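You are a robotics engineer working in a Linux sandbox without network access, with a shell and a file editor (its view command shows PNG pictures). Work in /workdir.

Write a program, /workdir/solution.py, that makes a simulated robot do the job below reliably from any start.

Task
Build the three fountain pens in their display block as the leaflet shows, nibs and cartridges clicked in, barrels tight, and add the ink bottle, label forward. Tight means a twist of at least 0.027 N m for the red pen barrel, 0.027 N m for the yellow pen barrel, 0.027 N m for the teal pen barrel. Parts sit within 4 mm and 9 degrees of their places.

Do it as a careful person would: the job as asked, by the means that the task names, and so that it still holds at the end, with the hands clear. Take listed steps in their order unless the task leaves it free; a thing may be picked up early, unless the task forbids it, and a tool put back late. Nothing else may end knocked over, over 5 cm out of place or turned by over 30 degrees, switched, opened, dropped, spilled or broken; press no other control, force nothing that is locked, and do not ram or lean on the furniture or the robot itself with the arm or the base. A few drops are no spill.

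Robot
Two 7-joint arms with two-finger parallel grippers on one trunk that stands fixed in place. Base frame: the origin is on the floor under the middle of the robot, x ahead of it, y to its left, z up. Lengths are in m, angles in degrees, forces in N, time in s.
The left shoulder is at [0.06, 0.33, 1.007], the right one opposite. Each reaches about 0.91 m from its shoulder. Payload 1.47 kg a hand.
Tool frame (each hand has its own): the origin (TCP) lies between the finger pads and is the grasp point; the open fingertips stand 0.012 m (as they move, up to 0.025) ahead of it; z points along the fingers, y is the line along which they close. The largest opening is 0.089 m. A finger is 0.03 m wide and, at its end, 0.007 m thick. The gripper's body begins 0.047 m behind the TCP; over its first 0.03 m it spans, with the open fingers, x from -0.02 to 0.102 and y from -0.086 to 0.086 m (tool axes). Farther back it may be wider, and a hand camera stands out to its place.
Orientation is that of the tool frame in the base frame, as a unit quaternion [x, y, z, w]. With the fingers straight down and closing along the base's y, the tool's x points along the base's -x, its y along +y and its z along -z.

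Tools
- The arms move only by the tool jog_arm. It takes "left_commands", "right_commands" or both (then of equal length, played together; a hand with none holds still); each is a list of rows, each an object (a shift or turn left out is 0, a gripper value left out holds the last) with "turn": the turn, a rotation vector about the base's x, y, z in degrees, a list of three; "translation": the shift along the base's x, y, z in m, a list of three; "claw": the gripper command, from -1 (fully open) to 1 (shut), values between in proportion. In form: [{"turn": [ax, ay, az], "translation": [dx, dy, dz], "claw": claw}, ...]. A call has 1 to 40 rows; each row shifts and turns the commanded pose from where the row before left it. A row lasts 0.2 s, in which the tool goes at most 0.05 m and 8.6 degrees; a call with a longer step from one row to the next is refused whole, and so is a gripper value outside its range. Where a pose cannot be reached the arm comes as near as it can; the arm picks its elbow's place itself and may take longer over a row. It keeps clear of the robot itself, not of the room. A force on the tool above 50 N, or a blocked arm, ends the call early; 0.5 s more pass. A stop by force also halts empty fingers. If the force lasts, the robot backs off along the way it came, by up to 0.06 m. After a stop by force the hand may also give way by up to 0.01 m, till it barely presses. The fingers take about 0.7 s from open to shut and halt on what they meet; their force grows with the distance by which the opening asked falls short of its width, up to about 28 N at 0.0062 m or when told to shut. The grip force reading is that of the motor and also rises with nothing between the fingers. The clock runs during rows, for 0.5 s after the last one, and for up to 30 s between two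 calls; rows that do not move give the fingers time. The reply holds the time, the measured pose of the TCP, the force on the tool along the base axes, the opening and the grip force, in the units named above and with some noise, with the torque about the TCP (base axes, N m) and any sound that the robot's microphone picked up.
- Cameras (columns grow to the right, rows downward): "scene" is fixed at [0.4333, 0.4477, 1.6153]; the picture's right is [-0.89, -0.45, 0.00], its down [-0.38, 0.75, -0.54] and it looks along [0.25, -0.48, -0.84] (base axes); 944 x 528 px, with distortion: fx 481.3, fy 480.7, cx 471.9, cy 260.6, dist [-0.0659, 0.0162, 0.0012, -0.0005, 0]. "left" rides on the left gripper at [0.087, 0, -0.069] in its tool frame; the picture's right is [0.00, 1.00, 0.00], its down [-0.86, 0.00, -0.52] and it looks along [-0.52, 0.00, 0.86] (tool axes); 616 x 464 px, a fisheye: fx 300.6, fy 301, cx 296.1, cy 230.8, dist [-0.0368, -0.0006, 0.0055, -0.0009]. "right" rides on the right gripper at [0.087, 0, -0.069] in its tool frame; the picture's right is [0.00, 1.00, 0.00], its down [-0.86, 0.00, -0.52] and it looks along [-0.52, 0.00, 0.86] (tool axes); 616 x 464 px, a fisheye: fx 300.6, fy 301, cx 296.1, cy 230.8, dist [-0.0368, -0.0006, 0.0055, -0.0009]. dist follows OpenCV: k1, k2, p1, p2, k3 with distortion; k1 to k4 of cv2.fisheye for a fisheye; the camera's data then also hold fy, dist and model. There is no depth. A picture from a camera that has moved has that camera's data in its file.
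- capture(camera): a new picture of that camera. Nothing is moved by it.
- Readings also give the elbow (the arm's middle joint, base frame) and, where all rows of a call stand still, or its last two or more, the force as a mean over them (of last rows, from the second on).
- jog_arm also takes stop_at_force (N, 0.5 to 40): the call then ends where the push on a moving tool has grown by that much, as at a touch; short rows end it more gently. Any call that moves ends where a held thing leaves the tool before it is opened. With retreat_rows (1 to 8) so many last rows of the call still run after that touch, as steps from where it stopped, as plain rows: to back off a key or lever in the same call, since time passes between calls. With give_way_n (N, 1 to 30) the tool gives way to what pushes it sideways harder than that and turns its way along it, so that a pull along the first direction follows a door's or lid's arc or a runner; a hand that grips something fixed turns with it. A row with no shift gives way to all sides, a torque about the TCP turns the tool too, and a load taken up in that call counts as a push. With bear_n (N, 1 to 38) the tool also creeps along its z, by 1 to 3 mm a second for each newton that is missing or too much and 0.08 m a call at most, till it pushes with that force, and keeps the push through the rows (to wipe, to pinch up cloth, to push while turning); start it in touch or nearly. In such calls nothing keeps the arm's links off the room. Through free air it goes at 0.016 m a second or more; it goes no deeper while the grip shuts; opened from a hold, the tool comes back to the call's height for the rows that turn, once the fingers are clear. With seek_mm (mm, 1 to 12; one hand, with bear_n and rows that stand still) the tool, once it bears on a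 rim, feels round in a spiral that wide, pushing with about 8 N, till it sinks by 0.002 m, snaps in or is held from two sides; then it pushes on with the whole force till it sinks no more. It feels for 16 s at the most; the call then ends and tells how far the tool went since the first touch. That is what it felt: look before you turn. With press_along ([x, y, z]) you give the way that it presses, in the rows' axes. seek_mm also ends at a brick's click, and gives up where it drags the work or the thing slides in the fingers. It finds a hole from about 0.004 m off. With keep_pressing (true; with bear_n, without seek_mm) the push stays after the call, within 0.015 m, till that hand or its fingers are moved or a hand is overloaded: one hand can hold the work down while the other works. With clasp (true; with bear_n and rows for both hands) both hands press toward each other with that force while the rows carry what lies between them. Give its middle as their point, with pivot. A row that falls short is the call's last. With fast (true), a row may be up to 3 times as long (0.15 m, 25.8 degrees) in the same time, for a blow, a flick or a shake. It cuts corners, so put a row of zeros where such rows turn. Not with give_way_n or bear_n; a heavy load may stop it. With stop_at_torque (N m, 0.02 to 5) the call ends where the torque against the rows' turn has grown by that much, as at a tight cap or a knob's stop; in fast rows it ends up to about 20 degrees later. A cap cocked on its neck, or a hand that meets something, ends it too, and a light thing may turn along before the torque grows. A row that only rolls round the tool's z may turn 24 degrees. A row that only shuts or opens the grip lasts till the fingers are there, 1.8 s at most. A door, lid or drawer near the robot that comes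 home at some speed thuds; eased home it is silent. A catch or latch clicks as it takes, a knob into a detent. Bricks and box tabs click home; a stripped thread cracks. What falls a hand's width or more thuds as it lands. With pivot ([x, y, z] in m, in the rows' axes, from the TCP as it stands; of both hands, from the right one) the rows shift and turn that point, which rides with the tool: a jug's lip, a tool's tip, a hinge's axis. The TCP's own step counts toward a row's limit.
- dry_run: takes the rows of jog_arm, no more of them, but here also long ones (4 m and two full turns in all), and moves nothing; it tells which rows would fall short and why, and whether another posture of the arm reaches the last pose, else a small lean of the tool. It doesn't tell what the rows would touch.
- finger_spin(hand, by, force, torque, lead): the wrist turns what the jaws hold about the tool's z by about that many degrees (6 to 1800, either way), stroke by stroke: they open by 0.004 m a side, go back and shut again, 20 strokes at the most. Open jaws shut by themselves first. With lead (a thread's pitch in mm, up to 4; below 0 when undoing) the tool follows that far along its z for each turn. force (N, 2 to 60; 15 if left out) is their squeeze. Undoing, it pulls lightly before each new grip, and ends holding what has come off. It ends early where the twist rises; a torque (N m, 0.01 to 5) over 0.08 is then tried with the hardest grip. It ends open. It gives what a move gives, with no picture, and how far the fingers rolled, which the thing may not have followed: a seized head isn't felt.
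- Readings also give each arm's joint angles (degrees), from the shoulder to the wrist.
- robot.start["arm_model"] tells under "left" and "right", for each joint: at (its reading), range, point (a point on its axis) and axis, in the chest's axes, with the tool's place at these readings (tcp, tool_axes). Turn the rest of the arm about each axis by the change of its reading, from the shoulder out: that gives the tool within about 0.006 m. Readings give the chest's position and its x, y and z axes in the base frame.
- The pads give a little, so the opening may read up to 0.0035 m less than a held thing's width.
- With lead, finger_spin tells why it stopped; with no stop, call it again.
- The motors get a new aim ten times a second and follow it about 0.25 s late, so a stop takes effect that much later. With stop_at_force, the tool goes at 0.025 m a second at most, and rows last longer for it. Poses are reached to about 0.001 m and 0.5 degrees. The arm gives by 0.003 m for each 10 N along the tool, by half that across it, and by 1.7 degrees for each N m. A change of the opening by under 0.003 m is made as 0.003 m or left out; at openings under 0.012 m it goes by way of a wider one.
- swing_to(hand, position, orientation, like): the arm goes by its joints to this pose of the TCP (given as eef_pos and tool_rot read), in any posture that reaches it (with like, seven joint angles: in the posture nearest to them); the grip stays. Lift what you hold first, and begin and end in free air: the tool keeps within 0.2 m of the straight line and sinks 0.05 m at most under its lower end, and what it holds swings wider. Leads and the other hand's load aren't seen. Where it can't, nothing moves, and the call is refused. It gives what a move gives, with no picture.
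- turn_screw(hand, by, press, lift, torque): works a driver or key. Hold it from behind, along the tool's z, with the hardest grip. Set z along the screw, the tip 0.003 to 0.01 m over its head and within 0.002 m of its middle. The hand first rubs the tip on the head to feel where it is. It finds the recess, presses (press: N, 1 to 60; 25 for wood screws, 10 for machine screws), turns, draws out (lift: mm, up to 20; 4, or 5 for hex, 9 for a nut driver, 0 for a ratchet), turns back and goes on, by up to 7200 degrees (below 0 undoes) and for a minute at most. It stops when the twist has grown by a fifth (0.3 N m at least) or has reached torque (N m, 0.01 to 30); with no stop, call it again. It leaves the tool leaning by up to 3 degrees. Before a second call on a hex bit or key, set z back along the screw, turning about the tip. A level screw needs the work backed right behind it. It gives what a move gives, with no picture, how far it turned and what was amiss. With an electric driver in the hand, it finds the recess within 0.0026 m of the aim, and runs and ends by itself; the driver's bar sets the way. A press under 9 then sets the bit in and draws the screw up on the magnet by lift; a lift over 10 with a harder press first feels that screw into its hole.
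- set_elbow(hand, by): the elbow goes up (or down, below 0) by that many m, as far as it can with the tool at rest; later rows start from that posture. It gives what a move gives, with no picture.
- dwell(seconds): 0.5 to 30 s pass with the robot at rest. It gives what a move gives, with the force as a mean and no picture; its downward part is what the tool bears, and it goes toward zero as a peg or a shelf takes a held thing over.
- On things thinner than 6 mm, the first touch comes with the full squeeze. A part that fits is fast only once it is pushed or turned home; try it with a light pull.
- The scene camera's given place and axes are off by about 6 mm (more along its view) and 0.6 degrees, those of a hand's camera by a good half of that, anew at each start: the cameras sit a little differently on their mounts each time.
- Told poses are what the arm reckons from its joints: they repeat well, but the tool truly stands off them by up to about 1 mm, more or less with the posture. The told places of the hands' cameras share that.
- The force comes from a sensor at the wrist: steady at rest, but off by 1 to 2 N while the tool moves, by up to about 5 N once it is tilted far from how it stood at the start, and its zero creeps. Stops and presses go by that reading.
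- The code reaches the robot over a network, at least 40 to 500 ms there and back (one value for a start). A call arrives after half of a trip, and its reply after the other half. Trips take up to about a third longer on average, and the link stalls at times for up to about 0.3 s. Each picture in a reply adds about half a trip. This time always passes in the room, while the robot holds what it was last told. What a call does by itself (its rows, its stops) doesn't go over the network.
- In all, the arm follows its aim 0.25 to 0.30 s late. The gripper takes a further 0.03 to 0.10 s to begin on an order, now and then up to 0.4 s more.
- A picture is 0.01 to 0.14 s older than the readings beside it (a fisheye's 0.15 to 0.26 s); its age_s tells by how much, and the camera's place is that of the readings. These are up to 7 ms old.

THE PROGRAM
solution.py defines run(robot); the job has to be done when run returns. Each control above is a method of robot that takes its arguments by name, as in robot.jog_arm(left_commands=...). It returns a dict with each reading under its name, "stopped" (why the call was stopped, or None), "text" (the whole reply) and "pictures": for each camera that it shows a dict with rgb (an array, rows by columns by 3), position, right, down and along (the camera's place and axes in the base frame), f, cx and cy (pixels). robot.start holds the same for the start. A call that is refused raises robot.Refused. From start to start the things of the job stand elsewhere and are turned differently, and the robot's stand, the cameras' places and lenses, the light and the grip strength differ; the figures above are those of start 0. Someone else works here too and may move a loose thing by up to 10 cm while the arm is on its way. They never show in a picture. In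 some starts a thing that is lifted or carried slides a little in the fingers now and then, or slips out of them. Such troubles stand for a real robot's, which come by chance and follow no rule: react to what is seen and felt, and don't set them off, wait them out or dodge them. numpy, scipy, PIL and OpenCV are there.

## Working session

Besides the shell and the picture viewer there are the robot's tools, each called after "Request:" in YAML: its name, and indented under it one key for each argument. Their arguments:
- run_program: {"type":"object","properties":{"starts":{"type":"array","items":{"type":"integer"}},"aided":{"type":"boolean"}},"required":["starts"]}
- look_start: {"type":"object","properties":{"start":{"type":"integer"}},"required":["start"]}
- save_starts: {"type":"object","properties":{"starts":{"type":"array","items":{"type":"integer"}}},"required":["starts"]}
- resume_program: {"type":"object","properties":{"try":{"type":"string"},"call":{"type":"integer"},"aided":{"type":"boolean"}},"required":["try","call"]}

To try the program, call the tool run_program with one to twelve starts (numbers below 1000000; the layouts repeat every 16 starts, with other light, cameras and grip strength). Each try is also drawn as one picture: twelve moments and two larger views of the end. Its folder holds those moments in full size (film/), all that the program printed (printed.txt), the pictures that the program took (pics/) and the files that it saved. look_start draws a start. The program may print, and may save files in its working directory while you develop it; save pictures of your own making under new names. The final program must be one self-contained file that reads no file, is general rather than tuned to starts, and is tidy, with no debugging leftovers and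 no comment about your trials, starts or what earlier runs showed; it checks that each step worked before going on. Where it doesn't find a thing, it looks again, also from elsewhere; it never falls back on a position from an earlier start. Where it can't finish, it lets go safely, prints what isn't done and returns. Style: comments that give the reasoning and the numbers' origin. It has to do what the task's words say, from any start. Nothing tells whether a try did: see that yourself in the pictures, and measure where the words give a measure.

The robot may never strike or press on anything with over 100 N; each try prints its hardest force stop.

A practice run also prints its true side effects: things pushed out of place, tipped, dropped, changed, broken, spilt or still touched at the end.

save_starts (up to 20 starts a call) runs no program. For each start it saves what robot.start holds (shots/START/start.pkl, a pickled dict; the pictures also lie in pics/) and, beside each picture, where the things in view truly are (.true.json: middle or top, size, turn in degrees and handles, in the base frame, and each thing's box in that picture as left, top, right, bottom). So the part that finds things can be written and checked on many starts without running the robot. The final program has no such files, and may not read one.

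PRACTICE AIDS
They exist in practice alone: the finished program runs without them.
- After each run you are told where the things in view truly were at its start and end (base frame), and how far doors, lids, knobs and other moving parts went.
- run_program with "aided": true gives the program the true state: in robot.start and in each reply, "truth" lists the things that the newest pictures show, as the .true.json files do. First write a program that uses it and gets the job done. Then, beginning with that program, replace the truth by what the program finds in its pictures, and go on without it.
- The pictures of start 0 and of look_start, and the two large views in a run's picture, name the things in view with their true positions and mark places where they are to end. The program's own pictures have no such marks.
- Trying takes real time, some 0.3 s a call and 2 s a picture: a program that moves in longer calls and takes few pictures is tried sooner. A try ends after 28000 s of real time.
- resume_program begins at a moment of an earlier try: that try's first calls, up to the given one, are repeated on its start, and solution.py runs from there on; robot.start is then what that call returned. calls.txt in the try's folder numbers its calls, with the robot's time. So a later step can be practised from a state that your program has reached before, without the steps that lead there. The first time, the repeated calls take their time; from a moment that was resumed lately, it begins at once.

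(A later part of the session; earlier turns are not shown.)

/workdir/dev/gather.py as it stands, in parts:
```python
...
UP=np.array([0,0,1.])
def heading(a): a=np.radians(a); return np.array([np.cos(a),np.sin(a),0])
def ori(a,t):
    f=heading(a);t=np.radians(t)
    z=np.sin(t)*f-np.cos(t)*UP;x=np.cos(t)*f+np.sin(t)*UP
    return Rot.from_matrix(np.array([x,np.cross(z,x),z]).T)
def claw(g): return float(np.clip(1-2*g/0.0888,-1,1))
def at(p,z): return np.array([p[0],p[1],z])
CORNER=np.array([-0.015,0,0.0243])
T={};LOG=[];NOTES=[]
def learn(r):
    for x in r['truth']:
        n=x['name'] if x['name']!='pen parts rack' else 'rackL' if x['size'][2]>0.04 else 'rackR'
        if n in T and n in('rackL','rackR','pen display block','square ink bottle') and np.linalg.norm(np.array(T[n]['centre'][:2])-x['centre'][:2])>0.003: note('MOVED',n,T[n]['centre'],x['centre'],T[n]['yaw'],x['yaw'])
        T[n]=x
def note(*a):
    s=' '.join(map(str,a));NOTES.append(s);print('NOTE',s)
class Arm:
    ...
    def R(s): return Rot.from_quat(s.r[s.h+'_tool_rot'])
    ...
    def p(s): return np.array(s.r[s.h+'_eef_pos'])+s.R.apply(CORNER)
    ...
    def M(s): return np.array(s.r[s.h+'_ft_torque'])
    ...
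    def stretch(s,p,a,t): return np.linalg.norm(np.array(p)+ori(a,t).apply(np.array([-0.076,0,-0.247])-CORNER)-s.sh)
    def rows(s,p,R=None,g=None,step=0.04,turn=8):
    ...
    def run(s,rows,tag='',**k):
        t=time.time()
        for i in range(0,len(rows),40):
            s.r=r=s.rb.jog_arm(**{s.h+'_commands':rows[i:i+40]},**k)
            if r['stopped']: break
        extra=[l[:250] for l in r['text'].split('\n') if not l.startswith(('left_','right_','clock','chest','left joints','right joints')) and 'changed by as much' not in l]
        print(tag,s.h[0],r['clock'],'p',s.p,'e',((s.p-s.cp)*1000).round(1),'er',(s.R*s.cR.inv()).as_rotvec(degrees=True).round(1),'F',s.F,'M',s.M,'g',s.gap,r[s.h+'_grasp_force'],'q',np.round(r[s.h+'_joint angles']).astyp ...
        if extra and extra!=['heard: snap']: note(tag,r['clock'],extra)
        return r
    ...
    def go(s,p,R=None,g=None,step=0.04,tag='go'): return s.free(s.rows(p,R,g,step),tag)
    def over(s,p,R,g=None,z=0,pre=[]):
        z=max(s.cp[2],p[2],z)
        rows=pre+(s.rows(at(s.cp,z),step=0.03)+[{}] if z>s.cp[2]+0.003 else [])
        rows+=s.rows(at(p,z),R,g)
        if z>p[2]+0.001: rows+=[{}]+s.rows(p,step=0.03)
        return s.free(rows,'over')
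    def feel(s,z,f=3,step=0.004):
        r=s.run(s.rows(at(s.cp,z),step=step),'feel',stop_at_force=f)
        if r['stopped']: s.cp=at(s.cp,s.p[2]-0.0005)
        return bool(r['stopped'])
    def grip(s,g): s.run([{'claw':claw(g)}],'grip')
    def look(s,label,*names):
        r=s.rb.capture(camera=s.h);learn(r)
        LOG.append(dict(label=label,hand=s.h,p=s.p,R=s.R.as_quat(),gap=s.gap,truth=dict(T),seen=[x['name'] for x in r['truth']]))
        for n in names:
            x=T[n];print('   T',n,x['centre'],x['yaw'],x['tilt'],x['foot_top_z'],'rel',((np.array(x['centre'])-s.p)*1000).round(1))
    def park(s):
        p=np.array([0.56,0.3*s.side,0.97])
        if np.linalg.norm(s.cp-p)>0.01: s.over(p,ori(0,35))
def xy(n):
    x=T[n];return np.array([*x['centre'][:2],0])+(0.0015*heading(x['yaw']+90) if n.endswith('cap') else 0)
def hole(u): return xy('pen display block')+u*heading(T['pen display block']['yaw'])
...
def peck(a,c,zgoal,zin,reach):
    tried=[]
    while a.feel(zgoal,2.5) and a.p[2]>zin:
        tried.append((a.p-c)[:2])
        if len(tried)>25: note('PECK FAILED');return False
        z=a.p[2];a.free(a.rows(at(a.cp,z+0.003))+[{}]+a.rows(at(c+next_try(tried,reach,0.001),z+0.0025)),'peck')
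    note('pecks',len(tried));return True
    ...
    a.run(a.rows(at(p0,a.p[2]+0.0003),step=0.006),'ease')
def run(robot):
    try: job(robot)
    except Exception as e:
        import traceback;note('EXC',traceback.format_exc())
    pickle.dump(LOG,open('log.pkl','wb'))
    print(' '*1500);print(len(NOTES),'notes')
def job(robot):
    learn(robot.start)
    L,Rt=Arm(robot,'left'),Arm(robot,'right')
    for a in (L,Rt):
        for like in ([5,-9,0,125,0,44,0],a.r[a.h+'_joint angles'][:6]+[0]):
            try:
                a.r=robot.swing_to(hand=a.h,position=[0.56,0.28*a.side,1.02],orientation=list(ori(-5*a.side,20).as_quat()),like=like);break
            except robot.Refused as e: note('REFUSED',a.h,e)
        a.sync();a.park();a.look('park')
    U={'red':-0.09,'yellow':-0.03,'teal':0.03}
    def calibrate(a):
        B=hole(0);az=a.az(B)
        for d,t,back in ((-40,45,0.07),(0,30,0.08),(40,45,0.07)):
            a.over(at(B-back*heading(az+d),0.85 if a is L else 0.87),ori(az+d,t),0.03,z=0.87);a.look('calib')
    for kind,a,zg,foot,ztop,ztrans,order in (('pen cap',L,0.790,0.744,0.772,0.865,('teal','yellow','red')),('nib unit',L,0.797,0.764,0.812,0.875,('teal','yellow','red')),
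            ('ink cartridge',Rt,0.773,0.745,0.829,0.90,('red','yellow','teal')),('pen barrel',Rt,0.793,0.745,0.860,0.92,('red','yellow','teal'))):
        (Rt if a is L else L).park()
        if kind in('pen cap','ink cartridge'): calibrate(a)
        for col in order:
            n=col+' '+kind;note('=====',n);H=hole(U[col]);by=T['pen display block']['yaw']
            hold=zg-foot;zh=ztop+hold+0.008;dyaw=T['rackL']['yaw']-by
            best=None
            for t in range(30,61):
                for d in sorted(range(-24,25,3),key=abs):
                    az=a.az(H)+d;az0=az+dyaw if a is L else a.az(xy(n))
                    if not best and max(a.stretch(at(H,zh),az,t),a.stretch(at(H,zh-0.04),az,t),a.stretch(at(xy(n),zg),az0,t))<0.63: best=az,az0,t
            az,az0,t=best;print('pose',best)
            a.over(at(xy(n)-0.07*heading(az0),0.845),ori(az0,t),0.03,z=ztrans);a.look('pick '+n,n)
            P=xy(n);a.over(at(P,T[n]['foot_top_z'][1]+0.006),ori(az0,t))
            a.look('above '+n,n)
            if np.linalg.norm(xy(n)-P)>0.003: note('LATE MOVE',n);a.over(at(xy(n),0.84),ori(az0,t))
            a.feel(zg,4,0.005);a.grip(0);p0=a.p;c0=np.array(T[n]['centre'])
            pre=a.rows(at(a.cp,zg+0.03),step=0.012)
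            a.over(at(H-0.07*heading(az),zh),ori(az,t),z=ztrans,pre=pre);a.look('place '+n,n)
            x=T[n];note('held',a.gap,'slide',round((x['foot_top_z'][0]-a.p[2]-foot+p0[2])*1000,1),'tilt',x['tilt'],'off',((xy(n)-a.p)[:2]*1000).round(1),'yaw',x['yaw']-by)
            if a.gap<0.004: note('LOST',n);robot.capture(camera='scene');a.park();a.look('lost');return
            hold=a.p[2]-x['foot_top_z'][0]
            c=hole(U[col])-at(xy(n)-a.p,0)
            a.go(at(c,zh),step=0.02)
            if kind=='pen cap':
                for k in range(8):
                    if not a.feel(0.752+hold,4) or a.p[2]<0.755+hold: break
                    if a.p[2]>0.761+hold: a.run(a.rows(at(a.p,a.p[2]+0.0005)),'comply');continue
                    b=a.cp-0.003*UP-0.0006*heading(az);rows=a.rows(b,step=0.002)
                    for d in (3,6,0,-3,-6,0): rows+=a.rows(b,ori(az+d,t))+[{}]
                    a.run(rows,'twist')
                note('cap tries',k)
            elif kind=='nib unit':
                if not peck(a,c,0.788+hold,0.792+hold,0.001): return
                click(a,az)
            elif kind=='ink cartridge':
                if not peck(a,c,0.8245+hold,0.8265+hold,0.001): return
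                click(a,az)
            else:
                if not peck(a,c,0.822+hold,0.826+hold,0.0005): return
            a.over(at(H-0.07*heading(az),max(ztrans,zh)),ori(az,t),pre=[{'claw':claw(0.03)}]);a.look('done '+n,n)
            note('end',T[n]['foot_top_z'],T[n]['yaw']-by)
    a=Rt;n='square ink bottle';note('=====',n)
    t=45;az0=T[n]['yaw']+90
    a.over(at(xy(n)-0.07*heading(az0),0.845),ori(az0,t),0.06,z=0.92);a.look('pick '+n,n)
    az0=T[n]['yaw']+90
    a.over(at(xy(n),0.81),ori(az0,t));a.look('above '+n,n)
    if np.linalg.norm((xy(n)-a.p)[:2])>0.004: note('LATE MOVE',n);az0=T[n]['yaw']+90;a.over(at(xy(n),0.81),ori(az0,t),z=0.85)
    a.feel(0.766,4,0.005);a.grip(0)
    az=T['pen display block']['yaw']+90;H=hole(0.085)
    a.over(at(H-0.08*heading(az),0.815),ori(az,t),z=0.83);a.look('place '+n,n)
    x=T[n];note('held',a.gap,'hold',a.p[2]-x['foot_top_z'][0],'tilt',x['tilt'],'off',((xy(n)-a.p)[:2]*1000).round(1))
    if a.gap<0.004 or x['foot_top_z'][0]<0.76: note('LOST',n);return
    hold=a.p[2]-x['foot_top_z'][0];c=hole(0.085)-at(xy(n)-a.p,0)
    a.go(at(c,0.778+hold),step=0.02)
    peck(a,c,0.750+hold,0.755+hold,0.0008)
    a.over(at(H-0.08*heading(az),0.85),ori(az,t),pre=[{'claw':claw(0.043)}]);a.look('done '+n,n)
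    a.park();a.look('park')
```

View /workdir/pics/m1.png

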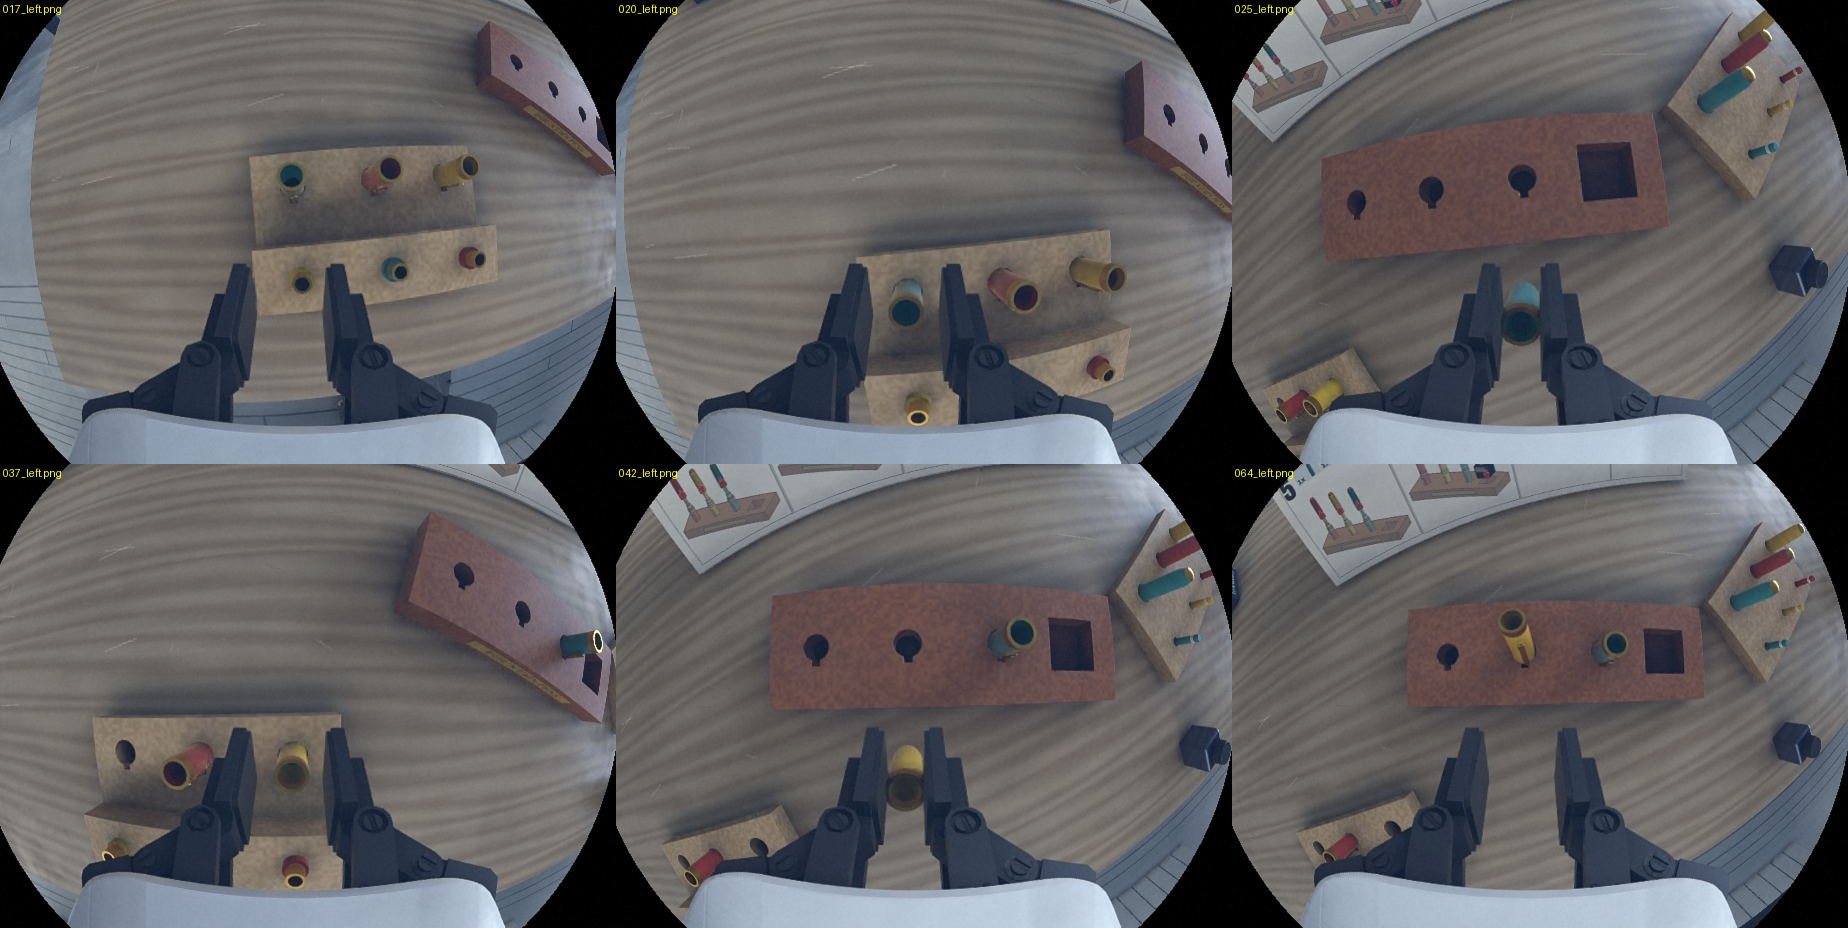

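```bash
cd /workdir; python - <<'E'
s=open('dev/gather.py').read()
s=s.replace("""and 'changed by as much' not in l]""","""and 'changed by as much' not in l and not l.startswith('stops so far')]""")
s=s.replace("""            if a.gap<0.004: note('LOST',n);robot.capture(camera='scene');a.park();a.look('lost');return
""","""            if a.gap<0.004:
                learn(robot.capture(camera='scene'));a.park();a.look('lost',n);note('LOST',n,T[n]);dead.add(col);continue
""")
s=s.replace("""            n=col+' '+kind;note('=====',n);""","""            if col in dead: continue
            n=col+' '+kind;note('=====',n);""")
s=s.replace("""    U={'red':-0.09,'yellow':-0.03,'teal':0.03}
""","""    U={'red':-0.09,'yellow':-0.03,'teal':0.03};dead=set()
""")
s=s.replace("""            a.feel(zg,4,0.005);a.grip(0);p0=a.p;c0=np.array(T[n]['centre'])
""","""            a.feel(zg,4,0.005);a.grip(0);p0=a.p;g0=a.gap
""")
s=s.replace("""note('held',a.gap,'slide'""","""note('held',g0,a.gap,'relaz',round(az-by-90),'slide'""")
old=s[s.index("                for k in range(8):\n                    if not a.feel(0.752"):s.index("                note('cap tries',k)")]
new="""                for k in range(6):
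                    if not a.feel(0.752+hold,3) or a.p[2]<0.755+hold: break
                    z=a.p[2];note('cap stop',round(z-hold,4))
                    if z>0.767+hold: a.run(a.rows(at(a.p,z+0.0005)),'comply');continue
                    b=at(a.p,z-0.0035);a.run(a.rows(b,step=0.002),'press');az1=az
                    for d in (0,4,-4,8,13,18,23,28,-8,-13,-18,-23,-28):
                        a.run(a.rows(b,ori(az1+d,t))+[{}],'twist')
                        if a.p[2]<z-0.0025: az=az1+d;note('dropped at',d);break
"""
s=s.replace(old,new)
s=s.replace("if not peck(a,c,0.788+hold,0.792+hold,0.001): return","if not peck(a,c,0.788+hold,0.792+hold,0.001): dead.add(col)")
s=s.replace("if not peck(a,c,0.8245+hold,0.8265+hold,0.001): return","if not peck(a,c,0.8245+hold,0.8265+hold,0.001): dead.add(col)")
s=s.replace("if not peck(a,c,0.822+hold,0.826+hold,0.0005): return","if not peck(a,c,0.822+hold,0.826+hold,0.0005): dead.add(col)")
s=s.replace("""            note('end',T[n]['foot_top_z'],T[n]['yaw']-by)
""","""            note('end',T[n]['foot_top_z'],T[n]['yaw']-by)
            if T[n]['tilt']>4: dead.add(col)
            if kind=='pen barrel' and col not in dead: screw(L,Rt,col,U[col])
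""")
s=s.replace("""def run(robot):""","""def screw(L,Rt,col,u):
    n=col+' pen barrel';H=at(hole(u),0.866)
    a=min((L,Rt),key=lambda a:np.linalg.norm(H-a.sh));(Rt if a is L else L).park()
    az=a.az(H);t=45;half=max(k for k in range(0,49,4) if a.stretch(H,az+k,t)<0.63 or k==0)
    a.over(at(H-0.06*heading(az),0.92),ori(az,t),0.028);a.look('screw '+n,n);H=at(hole(u),0.866)
    a.go(at(H,0.915));a.feel(H[2],4,0.006);a.go(H,ori(az+half,t));tw=[]
    def twist(): return a.M[2]+np.cross(-a.R.apply(CORNER),a.F)[2]
    for i in range(int(1080/(2*half))+4):
        a.run([{'claw':claw(0.0128)}]+a.rows(H-0.0004*UP,ori(az-half,t))+[{}]*4,'stroke');m=twist();gf=a.r[a.h+'_grasp_force']
        last=(i+1)*2*half>=1080+45
        if last: a.run(a.rows(a.cp,ori(az-half+7,t))+[{}]*3,'unwind')
        a.run([{'claw':claw(0.028)}]+[{}]*3,'open');tw.append(round(m-twist(),3))
        if last: break
        H[2]=max(0.861,H[2]-0.0016*2*half/360)
        a.go(H,ori(az+half,t),tag='back')
    a.go(a.cp,ori(az,t));a.over(at(H-0.06*heading(az),0.92),ori(az,t));a.look('screwed '+n,n,col+' pen cap','pen display block')
    by=T['pen display block']['yaw']
    note('screwed',a.h,'half',half,'grip',gf,[float(x) for x in tw],T[n]['foot_top_z'],'cap',T[col+' pen cap']['yaw']-by,'nib',T[col+' nib unit']['yaw']-by,'tilt',T[n]['tilt'],'block',T['pen display block']['centre'],by)
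    if a is L: a.park()
def run(robot):""")
s=s.replace("""    a.over(at(xy(n)-0.07*heading(az0),0.845),ori(az0,t),0.06,z=0.92);a.look('pick '+n,n)
""","""    a.over(at(xy(n)-0.03*heading(az0),0.85),ori(az0,20),0.06,z=0.93);a.look('pick '+n,n)
""")
s=s.replace("""    a.over(at(H-0.08*heading(az),0.815),ori(az,t),z=0.83);a.look('place '+n,n)""","""    a.over(at(H-0.07*heading(az),0.82),ori(az,t),z=0.82);a.look('place '+n,n)""")
s=s.replace("a.over(at(H-0.08*heading(az),0.85),ori(az,t),pre=[{'claw':claw(0.043)}]);a.look('done '+n,n)","a.over(at(H-0.07*heading(az),0.85),ori(az,t),pre=[{'claw':claw(0.043)}]);a.look('done '+n,n);note('end',T[n]['foot_top_z'],a.r['right_joint angles'])")
s=s.replace("print(' '*1500)","print(' '*3000)")
open('dev/gather2.py','w').write(s)
E
cp dev/gather2.py solution.py; python -c "import ast;ast.parse(open('solution.py').read())"
```

```text
(no output)
```

Request:
run_program:
  starts: [4,7,8,9,10,11,13,15,16,21,22,28]
  aided: true

```text
start 4: the program ran to its end; ended at 742 s after 374 calls; force stops 0; side effects: none; picture: runs/023_start4/film.png
truly, at the start (base frame, m): pen display block middle [0.696, 0.024, 0.756], turned -96.0 degrees; red pen cap middle [0.705, 0.262, 0.775], turned -93.0 degrees; yellow pen cap middle [0.702, 0.202, 0.775], turned -93.0 degrees; teal pen cap middle [0.707, 0.322, 0.775], turned -93.0 degrees; square ink bottle middle [0.574, -0.187, 0.77], turned -55.0 degrees; red nib unit middle [0.64, 0.205, 0.785], turned -93.0 degrees; red ink cartridge middle [0.729, -0.305, 0.769], turned -99.0 degrees; red pen barrel middle [0.798, -0.255, 0.785], turned -99.0 degrees; yellow nib unit middle [0.646, 0.325, 0.785], turned -93.0 degrees; yellow ink cartridge middle [0.739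, -0.245, 0.769], turned -99.0 degrees; yellow pen barrel middle [0.788, -0.314, 0.785], turned -99.0 degrees; teal nib unit middle [0.643, 0.265, 0.785], turned -93.0 degrees; teal ink cartridge middle [0.748, -0.186, 0.769], turned -99.0 degrees; teal pen barrel middle [0.807, -0.196, 0.785], turned -99.0 degrees
truly, at the end (base frame, m): pen display block middle [0.696, 0.024, 0.756], turned -96.0 degrees; red pen cap middle [0.703, 0.114, 0.781], turned -99.0 degrees; yellow pen cap middle [0.697, 0.054, 0.781], turned -99.0 degrees; teal pen cap middle [0.69, -0.006, 0.781], turned -101.0 degrees; square ink bottle middle [0.686, -0.061, 0.78], turned -97.0 degrees; red nib unit middle [0.704, 0.113, 0.808], turned -100.0 degrees; red pen barrel middle [0.704, 0.113, 0.858], turned -75.0 degrees; yellow nib unit middle [0.698, 0.054, 0.808], turned -99.0 degrees; yellow pen barrel middle [0.698, 0.054, 0.858], turned -74.0 degrees; teal nib unit middle [0.692, -0.006, 0.808], turned -99.0 degrees; teal ink cartridge middle [0.692, -0.006, 0.836], turned -86.0 degrees; teal pen barrel middle [0.692, -0.006, 0.858], turned -84.0 degrees; pen parts rack middle [0.676, 0.263, 0.765], turned -93.0 degrees; pen parts rack middle [0.768, -0.25, 0.75], turned -99.0 degrees
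                                                                                                                                                                                                                                                                                                                                                                                                                                                                                                                                                                                                                                                                                                                                                                                                                                                                                                                                                                                                                                                                                                                                                                                                                                                                                                                                                                                                                                                                                                                                                                                                                                                                                                                                                                                                                                                                                                                                                                                                                                                                                                                                                                                                                                                                                                                                                                                                                                                                                                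                                                                                          
65 notes

start 7: the program ran to its end; ended at 772 s after 410 calls; force stops 0; side effects: none; picture: runs/023_start7/film.png
truly, at the start (base frame, m): pen display block middle [0.777, -0.014, 0.756], turned -102.0 degrees; red pen cap middle [0.641, 0.163, 0.775], turned -90.0 degrees; yellow pen cap middle [0.641, 0.103, 0.775], turned -90.0 degrees; teal pen cap middle [0.641, 0.223, 0.775], turned -90.0 degrees; square ink bottle middle [0.6, -0.116, 0.77], turned -96.0 degrees; red nib unit middle [0.58, 0.103, 0.785], turned -90.0 degrees; red ink cartridge middle [0.716, -0.372, 0.769], turned -76.0 degrees; red pen barrel middle [0.76, -0.3, 0.785], turned -76.0 degrees; yellow nib unit middle [0.58, 0.223, 0.785], turned -90.0 degrees; yellow ink cartridge middle [0.702, -0.314, 0.769], turned -76.0 degrees; yellow pen barrel middle [0.775, -0.358, 0.785], turned -76.0 degrees; teal nib unit middle [0.58, 0.163, 0.785], turned -90.0 degrees; teal ink cartridge middle [0.687, -0.256, 0.769], turned -76.0 degrees; teal pen barrel middle [0.745, -0.241, 0.785], turned -76.0 degrees
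truly, at the end (base frame, m): pen display block middle [0.777, -0.014, 0.756], turned -102.0 degrees; red pen cap middle [0.794, 0.075, 0.781], turned -104.0 degrees; yellow pen cap middle [0.781, 0.016, 0.781], turned -105.0 degrees; teal pen cap middle [0.769, -0.043, 0.781], turned -104.0 degrees; square ink bottle middle [0.759, -0.097, 0.78], turned -102.0 degrees; red nib unit middle [0.795, 0.074, 0.808], turned -107.0 degrees; red pen barrel middle [0.795, 0.074, 0.858], turned -55.0 degrees; yellow nib unit middle [0.782, 0.015, 0.808], turned -107.0 degrees; yellow pen barrel middle [0.782, 0.015, 0.858], turned -54.0 degrees; teal nib unit middle [0.77, -0.043, 0.808], turned -104.0 degrees; teal ink cartridge middle [0.77, -0.043, 0.836], turned -63.0 degrees; teal pen barrel middle [0.77, -0.043, 0.858], turned -64.0 degrees; pen parts rack middle [0.612, 0.163, 0.765], turned -90.0 degrees; pen parts rack middle [0.731, -0.307, 0.75], turned -76.0 degrees
                                                                                                                                                                                                                                                                                                                                                                                                                                                                                                                                                                                                                                                                                                                                                                                                                                                                                                                                                                                                                                                                                                                                                                                                                                                                                                                                                                                                                                                                   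                                                                                                                                                                                                                                                                                                                                                                                                                                                                                                                                                                                                                                                                                                                                                                                                                                                                                                                                                                                                                                                                                                                       
72 notes

start 8: the program ran to its end; ended at 692 s after 370 calls; force stops 0; side effects: none; picture: runs/023_start8/film.png
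truly, at the start (base frame, m): pen display block middle [0.696, -0.015, 0.756], turned -66.0 degrees; red pen cap middle [0.691, 0.27, 0.775], turned -63.0 degrees; yellow pen cap middle [0.718, 0.216, 0.775], turned -63.0 degrees; teal pen cap middle [0.664, 0.323, 0.775], turned -63.0 degrees; square ink bottle middle [0.56, -0.081, 0.77], turned -45.0 degrees; red nib unit middle [0.663, 0.188, 0.785], turned -63.0 degrees; red ink cartridge middle [0.701, -0.354, 0.769], turned -113.0 degrees; red pen barrel middle [0.78, -0.322, 0.785], turned -113.0 degrees; yellow nib unit middle [0.609, 0.295, 0.785], turned -63.0 degrees; yellow ink cartridge middle [0.724, -0.298, 0.769], turned -113.0 degrees; yellow pen barrel middle [0.756, -0.377, 0.785], turned -113.0 degrees; teal nib unit middle [0.636, 0.242, 0.785], turned -63.0 degrees; teal ink cartridge middle [0.748, -0.243, 0.769], turned -113.0 degrees; teal pen barrel middle [0.803, -0.267, 0.785], turned -113.0 degrees
truly, at the end (base frame, m): pen display block middle [0.696, -0.015, 0.756], turned -66.0 degrees; red pen cap middle [0.657, 0.066, 0.781], turned -68.0 degrees; yellow pen cap middle [0.682, 0.012, 0.781], turned -67.0 degrees; teal pen cap middle [0.706, -0.043, 0.781], turned -67.0 degrees; square ink bottle middle [0.731, -0.092, 0.78], turned -66.0 degrees; red nib unit middle [0.659, 0.067, 0.808], turned -66.0 degrees; red pen barrel middle [0.659, 0.067, 0.858], turned -81.0 degrees; yellow nib unit middle [0.683, 0.013, 0.808], turned -64.0 degrees; yellow pen barrel middle [0.683, 0.013, 0.858], turned -79.0 degrees; teal nib unit middle [0.707, -0.042, 0.808], turned -65.0 degrees; teal ink cartridge middle [0.707, -0.042, 0.836], turned -96.0 degrees; teal pen barrel middle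 [0.707, -0.042, 0.858], turned -93.0 degrees; pen parts rack middle [0.665, 0.257, 0.765], turned -63.0 degrees; pen parts rack middle [0.752, -0.31, 0.75], turned -113.0 degrees
                                                                                                                                                                                                                                                                                                                                                                                                                                                                                                                                                                                                                                                                                                                                                                                                                                                                                                                                                                                                                                                                                                                                                                                                                                                                                                                                                                                                                                                                                                                                                                                                                                                                                                                                                                                                                                                                                                                                                                                                                                                                                                                                                                                                                                                                                                            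                                                                                                                                                                                                                                                                              
67 notes

start 9: the program ran to its end; ended at 842 s after 413 calls; force stops 0; side effects: none; picture: runs/023_start9/film.png
truly, at the start (base frame, m): pen display block middle [0.723, 0.003, 0.756], turned -78.0 degrees; red pen cap middle [0.71, 0.292, 0.775], turned -104.0 degrees; yellow pen cap middle [0.695, 0.233, 0.775], turned -104.0 degrees; teal pen cap middle [0.724, 0.35, 0.775], turned -104.0 degrees; square ink bottle middle [0.562, -0.156, 0.77], turned -38.0 degrees; red nib unit middle [0.635, 0.248, 0.785], turned -104.0 degrees; red ink cartridge middle [0.675, -0.321, 0.769], turned -88.0 degrees; red pen barrel middle [0.733, -0.258, 0.785], turned -88.0 degrees; yellow nib unit middle [0.664, 0.365, 0.785], turned -104.0 degrees; yellow ink cartridge middle [0.673, -0.261, 0.769], turned -88.0 degrees; yellow pen barrel middle [0.735, -0.318, 0.785], turned -88.0 degrees; teal nib unit middle [0.65, 0.306, 0.785], turned -104.0 degrees; teal ink cartridge middle [0.671, -0.201, 0.769], turned -88.0 degrees; teal pen barrel middle [0.731, -0.198, 0.785], turned -88.0 degrees; pen parts rack middle [0.703, -0.26, 0.75], turned -88.0 degrees; pack of birthday cards middle [0.7, -0.736, 0.95], turned -180.0 degrees
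truly, at the end (base frame, m): pen display block middle [0.723, 0.003, 0.756], turned -78.0 degrees; red pen cap middle [0.702, 0.091, 0.781], turned -80.0 degrees; yellow pen cap middle [0.714, 0.032, 0.781], turned -81.0 degrees; teal pen cap middle [0.727, -0.026, 0.781], turned -81.0 degrees; square ink bottle middle [0.741, -0.081, 0.78], turned -78.0 degrees; red nib unit middle [0.703, 0.091, 0.808], turned -81.0 degrees; red pen barrel middle [0.703, 0.091, 0.858], turned -65.0 degrees; yellow nib unit middle [0.715, 0.032, 0.808], turned -79.0 degrees; yellow pen barrel middle [0.715, 0.032, 0.858], turned -62.0 degrees; teal nib unit middle [0.728, -0.026, 0.808], turned -83.0 degrees; teal ink cartridge middle [0.728, -0.026, 0.836], turned -81.0 degrees; teal pen barrel middle [0.728, -0.026, 0.858], turned -80.0 degrees; pen parts rack middle [0.682, 0.298, 0.765], turned -104.0 degrees; pen parts rack middle [0.703, -0.26, 0.75], turned -88.0 degrees
                                                                                                                                                                                                                                                                                                                                                                                                                                                                                                                                                                                                                                                                                                                                                                                                                                                                                                                                                                                                                                                                                                                                                                                                                                                                                                                                                                                                                                                                         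                                                                                                                                                                                                                                                                                                                                                                                                                                                                                                                                                                                                                                                                                                                                                                                                                                                                                                                                                                                                                                                                                                                 
68 notes

start 10: the program ran to its end; ended at 778 s after 366 calls; force stops 0; side effects: none; picture: runs/023_start10/film.png
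truly, at the start (base frame, m): pen display block middle [0.696, -0.012, 0.756], turned -97.0 degrees; red pen cap middle [0.646, 0.237, 0.775], turned -87.0 degrees; yellow pen cap middle [0.649, 0.177, 0.775], turned -87.0 degrees; teal pen cap middle [0.642, 0.296, 0.775], turned -87.0 degrees; square ink bottle middle [0.55, -0.202, 0.77], turned -77.0 degrees; red nib unit middle [0.588, 0.173, 0.785], turned -87.0 degrees; red ink cartridge middle [0.706, -0.311, 0.769], turned -105.0 degrees; red pen barrel middle [0.779, -0.269, 0.785], turned -105.0 degrees; yellow nib unit middle [0.58, 0.293, 0.785], turned -87.0 degrees; yellow ink cartridge middle [0.721, -0.254, 0.769], turned -105.0 degrees; yellow pen barrel middle [0.764, -0.327, 0.785], turned -105.0 degrees; teal nib unit middle [0.584, 0.233, 0.785], turned -87.0 degrees; teal ink cartridge middle [0.737, -0.196, 0.769], turned -105.0 degrees; teal pen barrel middle [0.795, -0.211, 0.785], turned -105.0 degrees
truly, at the end (base frame, m): pen display block middle [0.696, -0.012, 0.756], turned -97.0 degrees; red pen cap middle [0.705, 0.078, 0.781], turned -99.0 degrees; yellow pen cap middle [0.698, 0.018, 0.781], turned -99.0 degrees; teal pen cap middle [0.691, -0.042, 0.781], turned -100.0 degrees; square ink bottle middle [0.686, -0.097, 0.78], turned -97.0 degrees; red nib unit middle [0.706, 0.078, 0.808], turned -95.0 degrees; red pen barrel middle [0.706, 0.078, 0.858], turned -78.0 degrees; yellow nib unit middle [0.699, 0.018, 0.808], turned -97.0 degrees; yellow pen barrel middle [0.699, 0.018, 0.858], turned -77.0 degrees; teal nib unit middle [0.692, -0.042, 0.808], turned -98.0 degrees; teal ink cartridge middle [0.692, -0.042, 0.836], turned -93.0 degrees; teal pen barrel middle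 [0.692, -0.042, 0.858], turned -91.0 degrees; pen parts rack middle [0.617, 0.235, 0.765], turned -87.0 degrees; pen parts rack middle [0.75, -0.261, 0.75], turned -105.0 degrees
                                                                                                                                                                                                                                                                                                                                                                                                                                                                                                                                                                                                                                                                                                                                                                                                                                                                                                                                                                                                                                                                                                                                                                                                                                                                                                                                                                                                                                                                                                                                                                                                                                                                                                                                                                                                                                                                                                                                                                                                                                                                                                                                                                                                                                                                                                            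                                                                                                                                                                                                                                                                              
69 notes

start 11: the program ran to its end; ended at 848 s after 391 calls; force stops 0; side effects: none; picture: runs/023_start11/film.png
truly, at the start (base frame, m): pen display block middle [0.749, -0.017, 0.756], turned -93.0 degrees; red pen cap middle [0.742, 0.247, 0.775], turned -74.0 degrees; yellow pen cap middle [0.759, 0.189, 0.775], turned -74.0 degrees; teal pen cap middle [0.725, 0.304, 0.775], turned -74.0 degrees; square ink bottle middle [0.572, -0.232, 0.77], turned -86.0 degrees; red nib unit middle [0.7, 0.172, 0.785], turned -74.0 degrees; red ink cartridge middle [0.675, -0.335, 0.769], turned -96.0 degrees; red pen barrel middle [0.741, -0.282, 0.785], turned -96.0 degrees; yellow nib unit middle [0.666, 0.287, 0.785], turned -74.0 degrees; yellow ink cartridge middle [0.681, -0.275, 0.769], turned -96.0 degrees; yellow pen barrel middle [0.734, -0.342, 0.785], turned -96.0 degrees; teal nib unit middle [0.683, 0.229, 0.785], turned -74.0 degrees; teal ink cartridge middle [0.688, -0.216, 0.769], turned -96.0 degrees; teal pen barrel middle [0.747, -0.222, 0.785], turned -96.0 degrees
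truly, at the end (base frame, m): pen display block middle [0.749, -0.017, 0.756], turned -93.0 degrees; red pen cap middle [0.751, 0.073, 0.781], turned -96.0 degrees; yellow pen cap middle [0.748, 0.013, 0.781], turned -96.0 degrees; teal pen cap middle [0.745, -0.047, 0.781], turned -97.0 degrees; square ink bottle middle [0.745, -0.102, 0.78], turned -93.0 degrees; red nib unit middle [0.752, 0.073, 0.808], turned -93.0 degrees; red pen barrel middle [0.752, 0.073, 0.858], turned -71.0 degrees; yellow nib unit middle [0.749, 0.013, 0.808], turned -97.0 degrees; yellow pen barrel middle [0.749, 0.013, 0.858], turned -73.0 degrees; teal nib unit middle [0.747, -0.047, 0.808], turned -95.0 degrees; teal ink cartridge middle [0.747, -0.047, 0.836], turned -87.0 degrees; teal pen barrel middle [0.747, -0.047, 0.858], turned -85.0 degrees; pen parts rack middle [0.714, 0.239, 0.765], turned -74.0 degrees; pen parts rack middle [0.711, -0.278, 0.75], turned -97.0 degrees
                                                                                                                                                                                                                                                                                                                                                                                                                                                                                                                                                                                                                                                                                                                                                                                                                                                                                                                                                                                                                                                                                                                                                                                                                                                                                                                                                                                                                                                                        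                                                                                                                                                                                                                                                                                                                                                                                                                                                                                                                                                                                                                                                                                                                                                                                                                                                                                                                                                                                                                                                                                                                  
68 notes

start 13: the program ran to its end; ended at 683 s after 368 calls; force stops 0; side effects: none; picture: runs/023_start13/film.png
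truly, at the start (base frame, m): pen display block middle [0.711, -0.015, 0.756], turned -85.0 degrees; red pen cap middle [0.709, 0.289, 0.775], turned -61.0 degrees; yellow pen cap middle [0.738, 0.237, 0.775], turned -61.0 degrees; teal pen cap middle [0.68, 0.341, 0.775], turned -61.0 degrees; square ink bottle middle [0.586, -0.099, 0.77], turned -78.0 degrees; red nib unit middle [0.684, 0.206, 0.785], turned -61.0 degrees; red ink cartridge middle [0.701, -0.328, 0.769], turned -80.0 degrees; red pen barrel middle [0.75, -0.259, 0.785], turned -80.0 degrees; yellow nib unit middle [0.626, 0.311, 0.785], turned -61.0 degrees; yellow ink cartridge middle [0.69, -0.269, 0.769], turned -80.0 degrees; yellow pen barrel middle [0.76, -0.318, 0.785], turned -80.0 degrees; teal nib unit middle [0.655, 0.259, 0.785], turned -61.0 degrees; teal ink cartridge middle [0.68, -0.21, 0.769], turned -80.0 degrees; teal pen barrel middle [0.739, -0.2, 0.785], turned -80.0 degrees; pen parts rack middle [0.684, 0.275, 0.765], turned -61.0 degrees
truly, at the end (base frame, m): pen display block middle [0.711, -0.015, 0.756], turned -85.0 degrees; red pen cap middle [0.701, 0.075, 0.781], turned -84.0 degrees; yellow pen cap middle [0.706, 0.015, 0.781], turned -86.0 degrees; teal pen cap middle [0.711, -0.045, 0.781], turned -88.0 degrees; square ink bottle middle [0.718, -0.099, 0.78], turned -85.0 degrees; red nib unit middle [0.702, 0.075, 0.808], turned -83.0 degrees; red pen barrel middle [0.702, 0.075, 0.858], turned -51.0 degrees; yellow nib unit middle [0.707, 0.015, 0.808], turned -84.0 degrees; yellow pen barrel middle [0.707, 0.015, 0.858], turned -53.0 degrees; teal nib unit middle [0.712, -0.045, 0.808], turned -90.0 degrees; teal ink cartridge middle [0.712, -0.045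, 0.836], turned -72.0 degrees; teal pen barrel middle [0.712, -0.045, 0.858], turned -71.0 degrees; pen parts rack middle [0.684, 0.275, 0.765], turned -61.0 degrees; pen parts rack middle [0.72, -0.265, 0.75], turned -80.0 degrees
                                                                                                                                                                                                                                                                                                                                                                                                                                                                                                                                                                                                                                                                                                                                                                                                                                                                                                                                                                                                                                                                                                                                                                                                                                                                                                                                                                                                                                                                                                                                                                                                                                                                                                                                                                                                                                                                                                                                                                                                                                                                                                                                                                                                                                                       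                                                                                                                                                                                                                                                                                                                                   
69 notes

start 15: the program ran to its end; ended at 679 s after 353 calls; force stops 0; side effects: none; picture: runs/023_start15/film.png
truly, at the start (base frame, m): pen display block middle [0.762, -0.009, 0.756], turned -65.0 degrees; red pen cap middle [0.622, 0.197, 0.775], turned -94.0 degrees; yellow pen cap middle [0.618, 0.137, 0.775], turned -94.0 degrees; teal pen cap middle [0.627, 0.256, 0.775], turned -94.0 degrees; square ink bottle middle [0.586, -0.255, 0.77], turned -70.0 degrees; red nib unit middle [0.556, 0.142, 0.785], turned -94.0 degrees; red ink cartridge middle [0.668, -0.308, 0.769], turned -110.0 degrees; red pen barrel middle [0.745, -0.273, 0.785], turned -110.0 degrees; yellow nib unit middle [0.566, 0.261, 0.785], turned -94.0 degrees; yellow ink cartridge middle [0.689, -0.252, 0.769], turned -110.0 degrees; yellow pen barrel middle [0.724, -0.329, 0.785], turned -110.0 degrees; teal nib unit middle [0.561, 0.201, 0.785], turned -94.0 degrees; teal ink cartridge middle [0.71, -0.195, 0.769], turned -110.0 degrees; teal pen barrel middle [0.766, -0.216, 0.785], turned -110.0 degrees; pen parts rack middle [0.594, 0.199, 0.765], turned -94.0 degrees; pen parts rack middle [0.717, -0.262, 0.75], turned -110.0 degrees
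truly, at the end (base frame, m): pen display block middle [0.762, -0.009, 0.756], turned -65.0 degrees; red pen cap middle [0.723, 0.072, 0.781], turned -67.0 degrees; yellow pen cap middle [0.747, 0.018, 0.781], turned -66.0 degrees; teal pen cap middle [0.773, -0.037, 0.781], turned -67.0 degrees; square ink bottle middle [0.799, -0.086, 0.78], turned -65.0 degrees; red nib unit middle [0.724, 0.072, 0.808], turned -71.0 degrees; red pen barrel middle [0.724, 0.072, 0.858], turned -83.0 degrees; yellow nib unit middle [0.748, 0.018, 0.808], turned -66.0 degrees; yellow pen barrel middle [0.748, 0.018, 0.858], turned -79.0 degrees; teal nib unit middle [0.774, -0.036, 0.808], turned -66.0 degrees; teal ink cartridge middle [0.774, -0.036, 0.836], turned -100.0 degrees; teal pen barrel middle [0.774, -0.036, 0.858], turned -98.0 degrees; pen parts rack middle [0.594, 0.199, 0.765], turned -94.0 degrees; pen parts rack middle [0.717, -0.262, 0.75], turned -110.0 degrees
                                                                                                                                                                                                                                                                                                                                                                                                                                                                                                                                                                                                                                                                                                                                                                                                                                                                                                                                                                                                                                                                                                                                                                                                                                                                                                                                                                                                                                                                      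                                                                                                                                                                                                                                                                                                                                                                                                                                                                                                                                                                                                                                                                                                                                                                                                                                                                                                                                                                                                                                                                                                                    
66 notes

start 16: the program ran to its end; ended at 873 s after 369 calls; force stops 0; side effects: none; picture: runs/023_start16/film.png
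truly, at the start (base frame, m): pen display block middle [0.775, 0.008, 0.756], turned -94.0 degrees; red pen cap middle [0.712, 0.273, 0.775], turned -105.0 degrees; yellow pen cap middle [0.697, 0.215, 0.775], turned -105.0 degrees; teal pen cap middle [0.727, 0.331, 0.775], turned -105.0 degrees; square ink bottle middle [0.578, -0.17, 0.77], turned -58.0 degrees; red nib unit middle [0.637, 0.231, 0.785], turned -105.0 degrees; red ink cartridge middle [0.705, -0.338, 0.769], turned -84.0 degrees; red pen barrel middle [0.758, -0.272, 0.785], turned -84.0 degrees; yellow nib unit middle [0.668, 0.347, 0.785], turned -105.0 degrees; yellow ink cartridge middle [0.699, -0.278, 0.769], turned -84.0 degrees; yellow pen barrel middle [0.765, -0.331, 0.785], turned -84.0 degrees; teal nib unit middle [0.652, 0.289, 0.785], turned -105.0 degrees; teal ink cartridge middle [0.692, -0.219, 0.769], turned -84.0 degrees; teal pen barrel middle [0.752, -0.212, 0.785], turned -84.0 degrees
truly, at the end (base frame, m): pen display block middle [0.774, 0.008, 0.756], turned -94.0 degrees; red pen cap middle [0.778, 0.098, 0.781], turned -97.0 degrees; yellow pen cap middle [0.774, 0.038, 0.781], turned -97.0 degrees; teal pen cap middle [0.77, -0.022, 0.781], turned -98.0 degrees; square ink bottle middle [0.768, -0.076, 0.78], turned -93.0 degrees; red nib unit middle [0.779, 0.098, 0.808], turned -98.0 degrees; red pen barrel middle [0.779, 0.098, 0.858], turned -62.0 degrees; yellow nib unit middle [0.775, 0.038, 0.808], turned -98.0 degrees; yellow pen barrel middle [0.775, 0.038, 0.858], turned -60.0 degrees; teal nib unit middle [0.771, -0.022, 0.808], turned -98.0 degrees; teal ink cartridge middle [0.771, -0.022, 0.836], turned -73.0 degrees; teal pen barrel middle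 [0.771, -0.022, 0.858], turned -73.0 degrees; pen parts rack middle [0.684, 0.281, 0.765], turned -105.0 degrees; pen parts rack middle [0.728, -0.274, 0.75], turned -84.0 degrees
                                                                                                                                                                                                                                                                                                                                                                                                                                                                                                                                                                                                                                                                                                                                                                                                                                                                                                                                                                                                                                                                                                                                                                                                                                                                                                                                                                                                                                                                                                                                                                                                                                                                                                                                                                                                                                                                                                                                                                                                                                                                                                                                                                                                                                                                                                           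                                                                                                                                                                                                                                                                               
69 notes

start 21: the program ran to its end; ended at 817 s after 439 calls; force stops 0; side effects: none; picture: runs/023_start21/film.png
truly, at the start (base frame, m): pen display block middle [0.792, 0.004, 0.756], turned -102.0 degrees; red pen cap middle [0.634, 0.202, 0.775], turned -71.0 degrees; yellow pen cap middle [0.653, 0.145, 0.775], turned -71.0 degrees; teal pen cap middle [0.615, 0.259, 0.775], turned -71.0 degrees; square ink bottle middle [0.575, -0.245, 0.77], turned -49.0 degrees; red nib unit middle [0.595, 0.125, 0.785], turned -71.0 degrees; red ink cartridge middle [0.682, -0.353, 0.769], turned -107.0 degrees; red pen barrel middle [0.756, -0.312, 0.785], turned -107.0 degrees; yellow nib unit middle [0.556, 0.239, 0.785], turned -71.0 degrees; yellow ink cartridge middle [0.699, -0.295, 0.769], turned -107.0 degrees; yellow pen barrel middle [0.739, -0.37, 0.785], turned -107.0 degrees; teal nib unit middle [0.576, 0.182, 0.785], turned -71.0 degrees; teal ink cartridge middle [0.716, -0.238, 0.769], turned -107.0 degrees; teal pen barrel middle [0.773, -0.255, 0.785], turned -107.0 degrees; pen parts rack middle [0.607, 0.193, 0.765], turned -71.0 degrees; pen parts rack middle [0.727, -0.304, 0.75], turned -107.0 degrees
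truly, at the end (base frame, m): pen display block middle [0.792, 0.004, 0.756], turned -102.0 degrees; red pen cap middle [0.809, 0.093, 0.781], turned -105.0 degrees; yellow pen cap middle [0.797, 0.034, 0.781], turned -105.0 degrees; teal pen cap middle [0.784, -0.025, 0.781], turned -106.0 degrees; square ink bottle middle [0.757, -0.087, 0.802], turned -101.0 degrees; red pen barrel middle [0.811, 0.092, 0.858], turned -83.0 degrees; yellow nib unit middle [0.798, 0.034, 0.808], turned -103.0 degrees; yellow pen barrel middle [0.798, 0.034, 0.858], turned -78.0 degrees; teal nib unit middle [0.786, -0.026, 0.808], turned -108.0 degrees; teal ink cartridge middle [0.786, -0.026, 0.836], turned -98.0 degrees; teal pen barrel middle [0.786, -0.026, 0.858], turned -96.0 degrees; pen parts rack middle [0.728, -0.304, 0.75], turned -107.0 degrees; pen parts rack middle [0.607, 0.193, 0.765], turned -71.0 degrees; leaflet middle [1.016, -0.068, 0.873], turned -102.0 degrees
                                                                                                                                                                                                                                                                                                                                                                                                                                                                                                                                                                                                                                                                                                                                                                                                                                                                                                                                                                                                                                                                                                                                                                                                                                                                                                                                                                                                                                                                   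                                                                                                                                                                                                                                                                                                                                                                                                                                                                                                                                                                                                                                                                                                                                                                                                                                                                                                                                                                                                                                                                                                                      
123 notes

start 22: the program ran to its end; ended at 695 s after 405 calls; force stops 0; side effects: none; picture: runs/023_start22/film.png
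truly, at the start (base frame, m): pen display block middle [0.767, -0.022, 0.756], turned -113.0 degrees; red pen cap middle [0.685, 0.245, 0.775], turned -91.0 degrees; yellow pen cap middle [0.684, 0.185, 0.775], turned -91.0 degrees; teal pen cap middle [0.686, 0.305, 0.775], turned -91.0 degrees; square ink bottle middle [0.57, -0.24, 0.77], turned -80.0 degrees; red nib unit middle [0.622, 0.186, 0.785], turned -91.0 degrees; red ink cartridge middle [0.735, -0.347, 0.769], turned -68.0 degrees; red pen barrel middle [0.768, -0.268, 0.785], turned -68.0 degrees; yellow nib unit middle [0.624, 0.306, 0.785], turned -91.0 degrees; yellow ink cartridge middle [0.712, -0.291, 0.769], turned -68.0 degrees; yellow pen barrel middle [0.79, -0.324, 0.785], turned -68.0 degrees; teal nib unit middle [0.623, 0.246, 0.785], turned -91.0 degrees; teal ink cartridge middle [0.69, -0.235, 0.769], turned -68.0 degrees; teal pen barrel middle [0.745, -0.213, 0.785], turned -68.0 degrees; pen parts rack middle [0.656, 0.246, 0.765], turned -91.0 degrees; pack of birthday cards middle [0.566, -0.87, 0.95], turned -90.0 degrees
truly, at the end (base frame, m): pen display block middle [0.767, -0.022, 0.756], turned -113.0 degrees; red pen cap middle [0.8, 0.062, 0.781], turned -112.0 degrees; yellow pen cap middle [0.777, 0.007, 0.781], turned -116.0 degrees; teal pen cap middle [0.753, -0.049, 0.781], turned -117.0 degrees; square ink bottle middle [0.733, -0.101, 0.78], turned -113.0 degrees; red nib unit middle [0.802, 0.061, 0.808], turned -122.0 degrees; red pen barrel middle [0.802, 0.061, 0.863], turned -44.0 degrees; yellow nib unit middle [0.778, 0.006, 0.808], turned -111.0 degrees; yellow pen barrel middle [0.778, 0.006, 0.858], turned -42.0 degrees; teal nib unit middle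 [0.754, -0.049, 0.808], turned -114.0 degrees; teal ink cartridge middle [0.754, -0.049, 0.836], turned -54.0 degrees; teal pen barrel middle [0.754, -0.049, 0.858], turned -56.0 degrees; pen parts rack middle [0.656, 0.246, 0.765], turned -91.0 degrees; pen parts rack middle [0.74, -0.28, 0.75], turned -68.0 degrees
                                                                                                                                                                                                                                                                                                                                                                                                                                                                                                                                                                                                                                                                                                                                                                                                                                                                                                                                                                                                                                                                                                                                                                                                                                                                                                                                                                                                                                                                                                                                                                                                                                                                                                                                                                                                                                                                                                                                                                                                                                                                                                                                                                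                                                                                                                                                                                                                                                                                                                                                                                                                          
69 notes

start 28: the program ran to its end; ended at 686 s after 352 calls; force stops 0; side effects: none; picture: runs/023_start28/film.png
truly, at the start (base frame, m): pen display block middle [0.699, -0.007, 0.756], turned -64.0 degrees; red pen cap middle [0.765, 0.283, 0.775], turned -89.0 degrees; yellow pen cap middle [0.765, 0.223, 0.775], turned -89.0 degrees; teal pen cap middle [0.764, 0.343, 0.775], turned -89.0 degrees; square ink bottle middle [0.574, -0.195, 0.77], turned -64.0 degrees; red nib unit middle [0.704, 0.223, 0.785], turned -89.0 degrees; red ink cartridge middle [0.664, -0.343, 0.769], turned -103.0 degrees; red pen barrel middle [0.736, -0.299, 0.785], turned -103.0 degrees; yellow nib unit middle [0.702, 0.343, 0.785], turned -89.0 degrees; yellow ink cartridge middle [0.677, -0.285, 0.769], turned -103.0 degrees; yellow pen barrel middle [0.722, -0.357, 0.785], turned -103.0 degrees; teal nib unit middle [0.703, 0.283, 0.785], turned -89.0 degrees; teal ink cartridge middle [0.691, -0.227, 0.769], turned -103.0 degrees; teal pen barrel middle [0.749, -0.24, 0.785], turned -103.0 degrees; pen parts rack middle [0.706, -0.292, 0.75], turned -103.0 degrees; pen parts rack middle [0.736, 0.283, 0.765], turned -89.0 degrees
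truly, at the end (base frame, m): pen display block middle [0.699, -0.007, 0.756], turned -64.0 degrees; red pen cap middle [0.658, 0.074, 0.781], turned -68.0 degrees; yellow pen cap middle [0.685, 0.02, 0.781], turned -67.0 degrees; teal pen cap middle [0.71, -0.034, 0.781], turned -66.0 degrees; square ink bottle middle [0.736, -0.084, 0.78], turned -64.0 degrees; red nib unit middle [0.66, 0.074, 0.808], turned -69.0 degrees; red pen barrel middle [0.66, 0.074, 0.858], turned -75.0 degrees; yellow nib unit middle [0.686, 0.02, 0.808], turned -68.0 degrees; yellow pen barrel middle [0.686, 0.02, 0.858], turned -75.0 degrees; teal nib unit middle [0.711, -0.034, 0.808], turned -69.0 degrees; teal ink cartridge middle [0.711, -0.034, 0.836], turned -91.0 degrees; teal pen barrel middle [0.711, -0.034, 0.858], turned -89.0 degrees; pen parts rack middle [0.706, -0.292, 0.75], turned -103.0 degrees; pen parts rack middle [0.736, 0.284, 0.765], turned -90.0 degrees
                                                                                                                                                                                                                                                                                                                                                                                                                                                                                                                                                                                                                                                                                                                                                                                                                                                                                                                                                                                                                                                                                                                                                                                                                                                                                                                                                                                                                                                                             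                                                                                                                                                                                                                                                                                                                                                                                                                                                                                                                                                                                                                                                                                                                                                                                                                                                                                                                                                                                                                                                                                                             
69 notes
```

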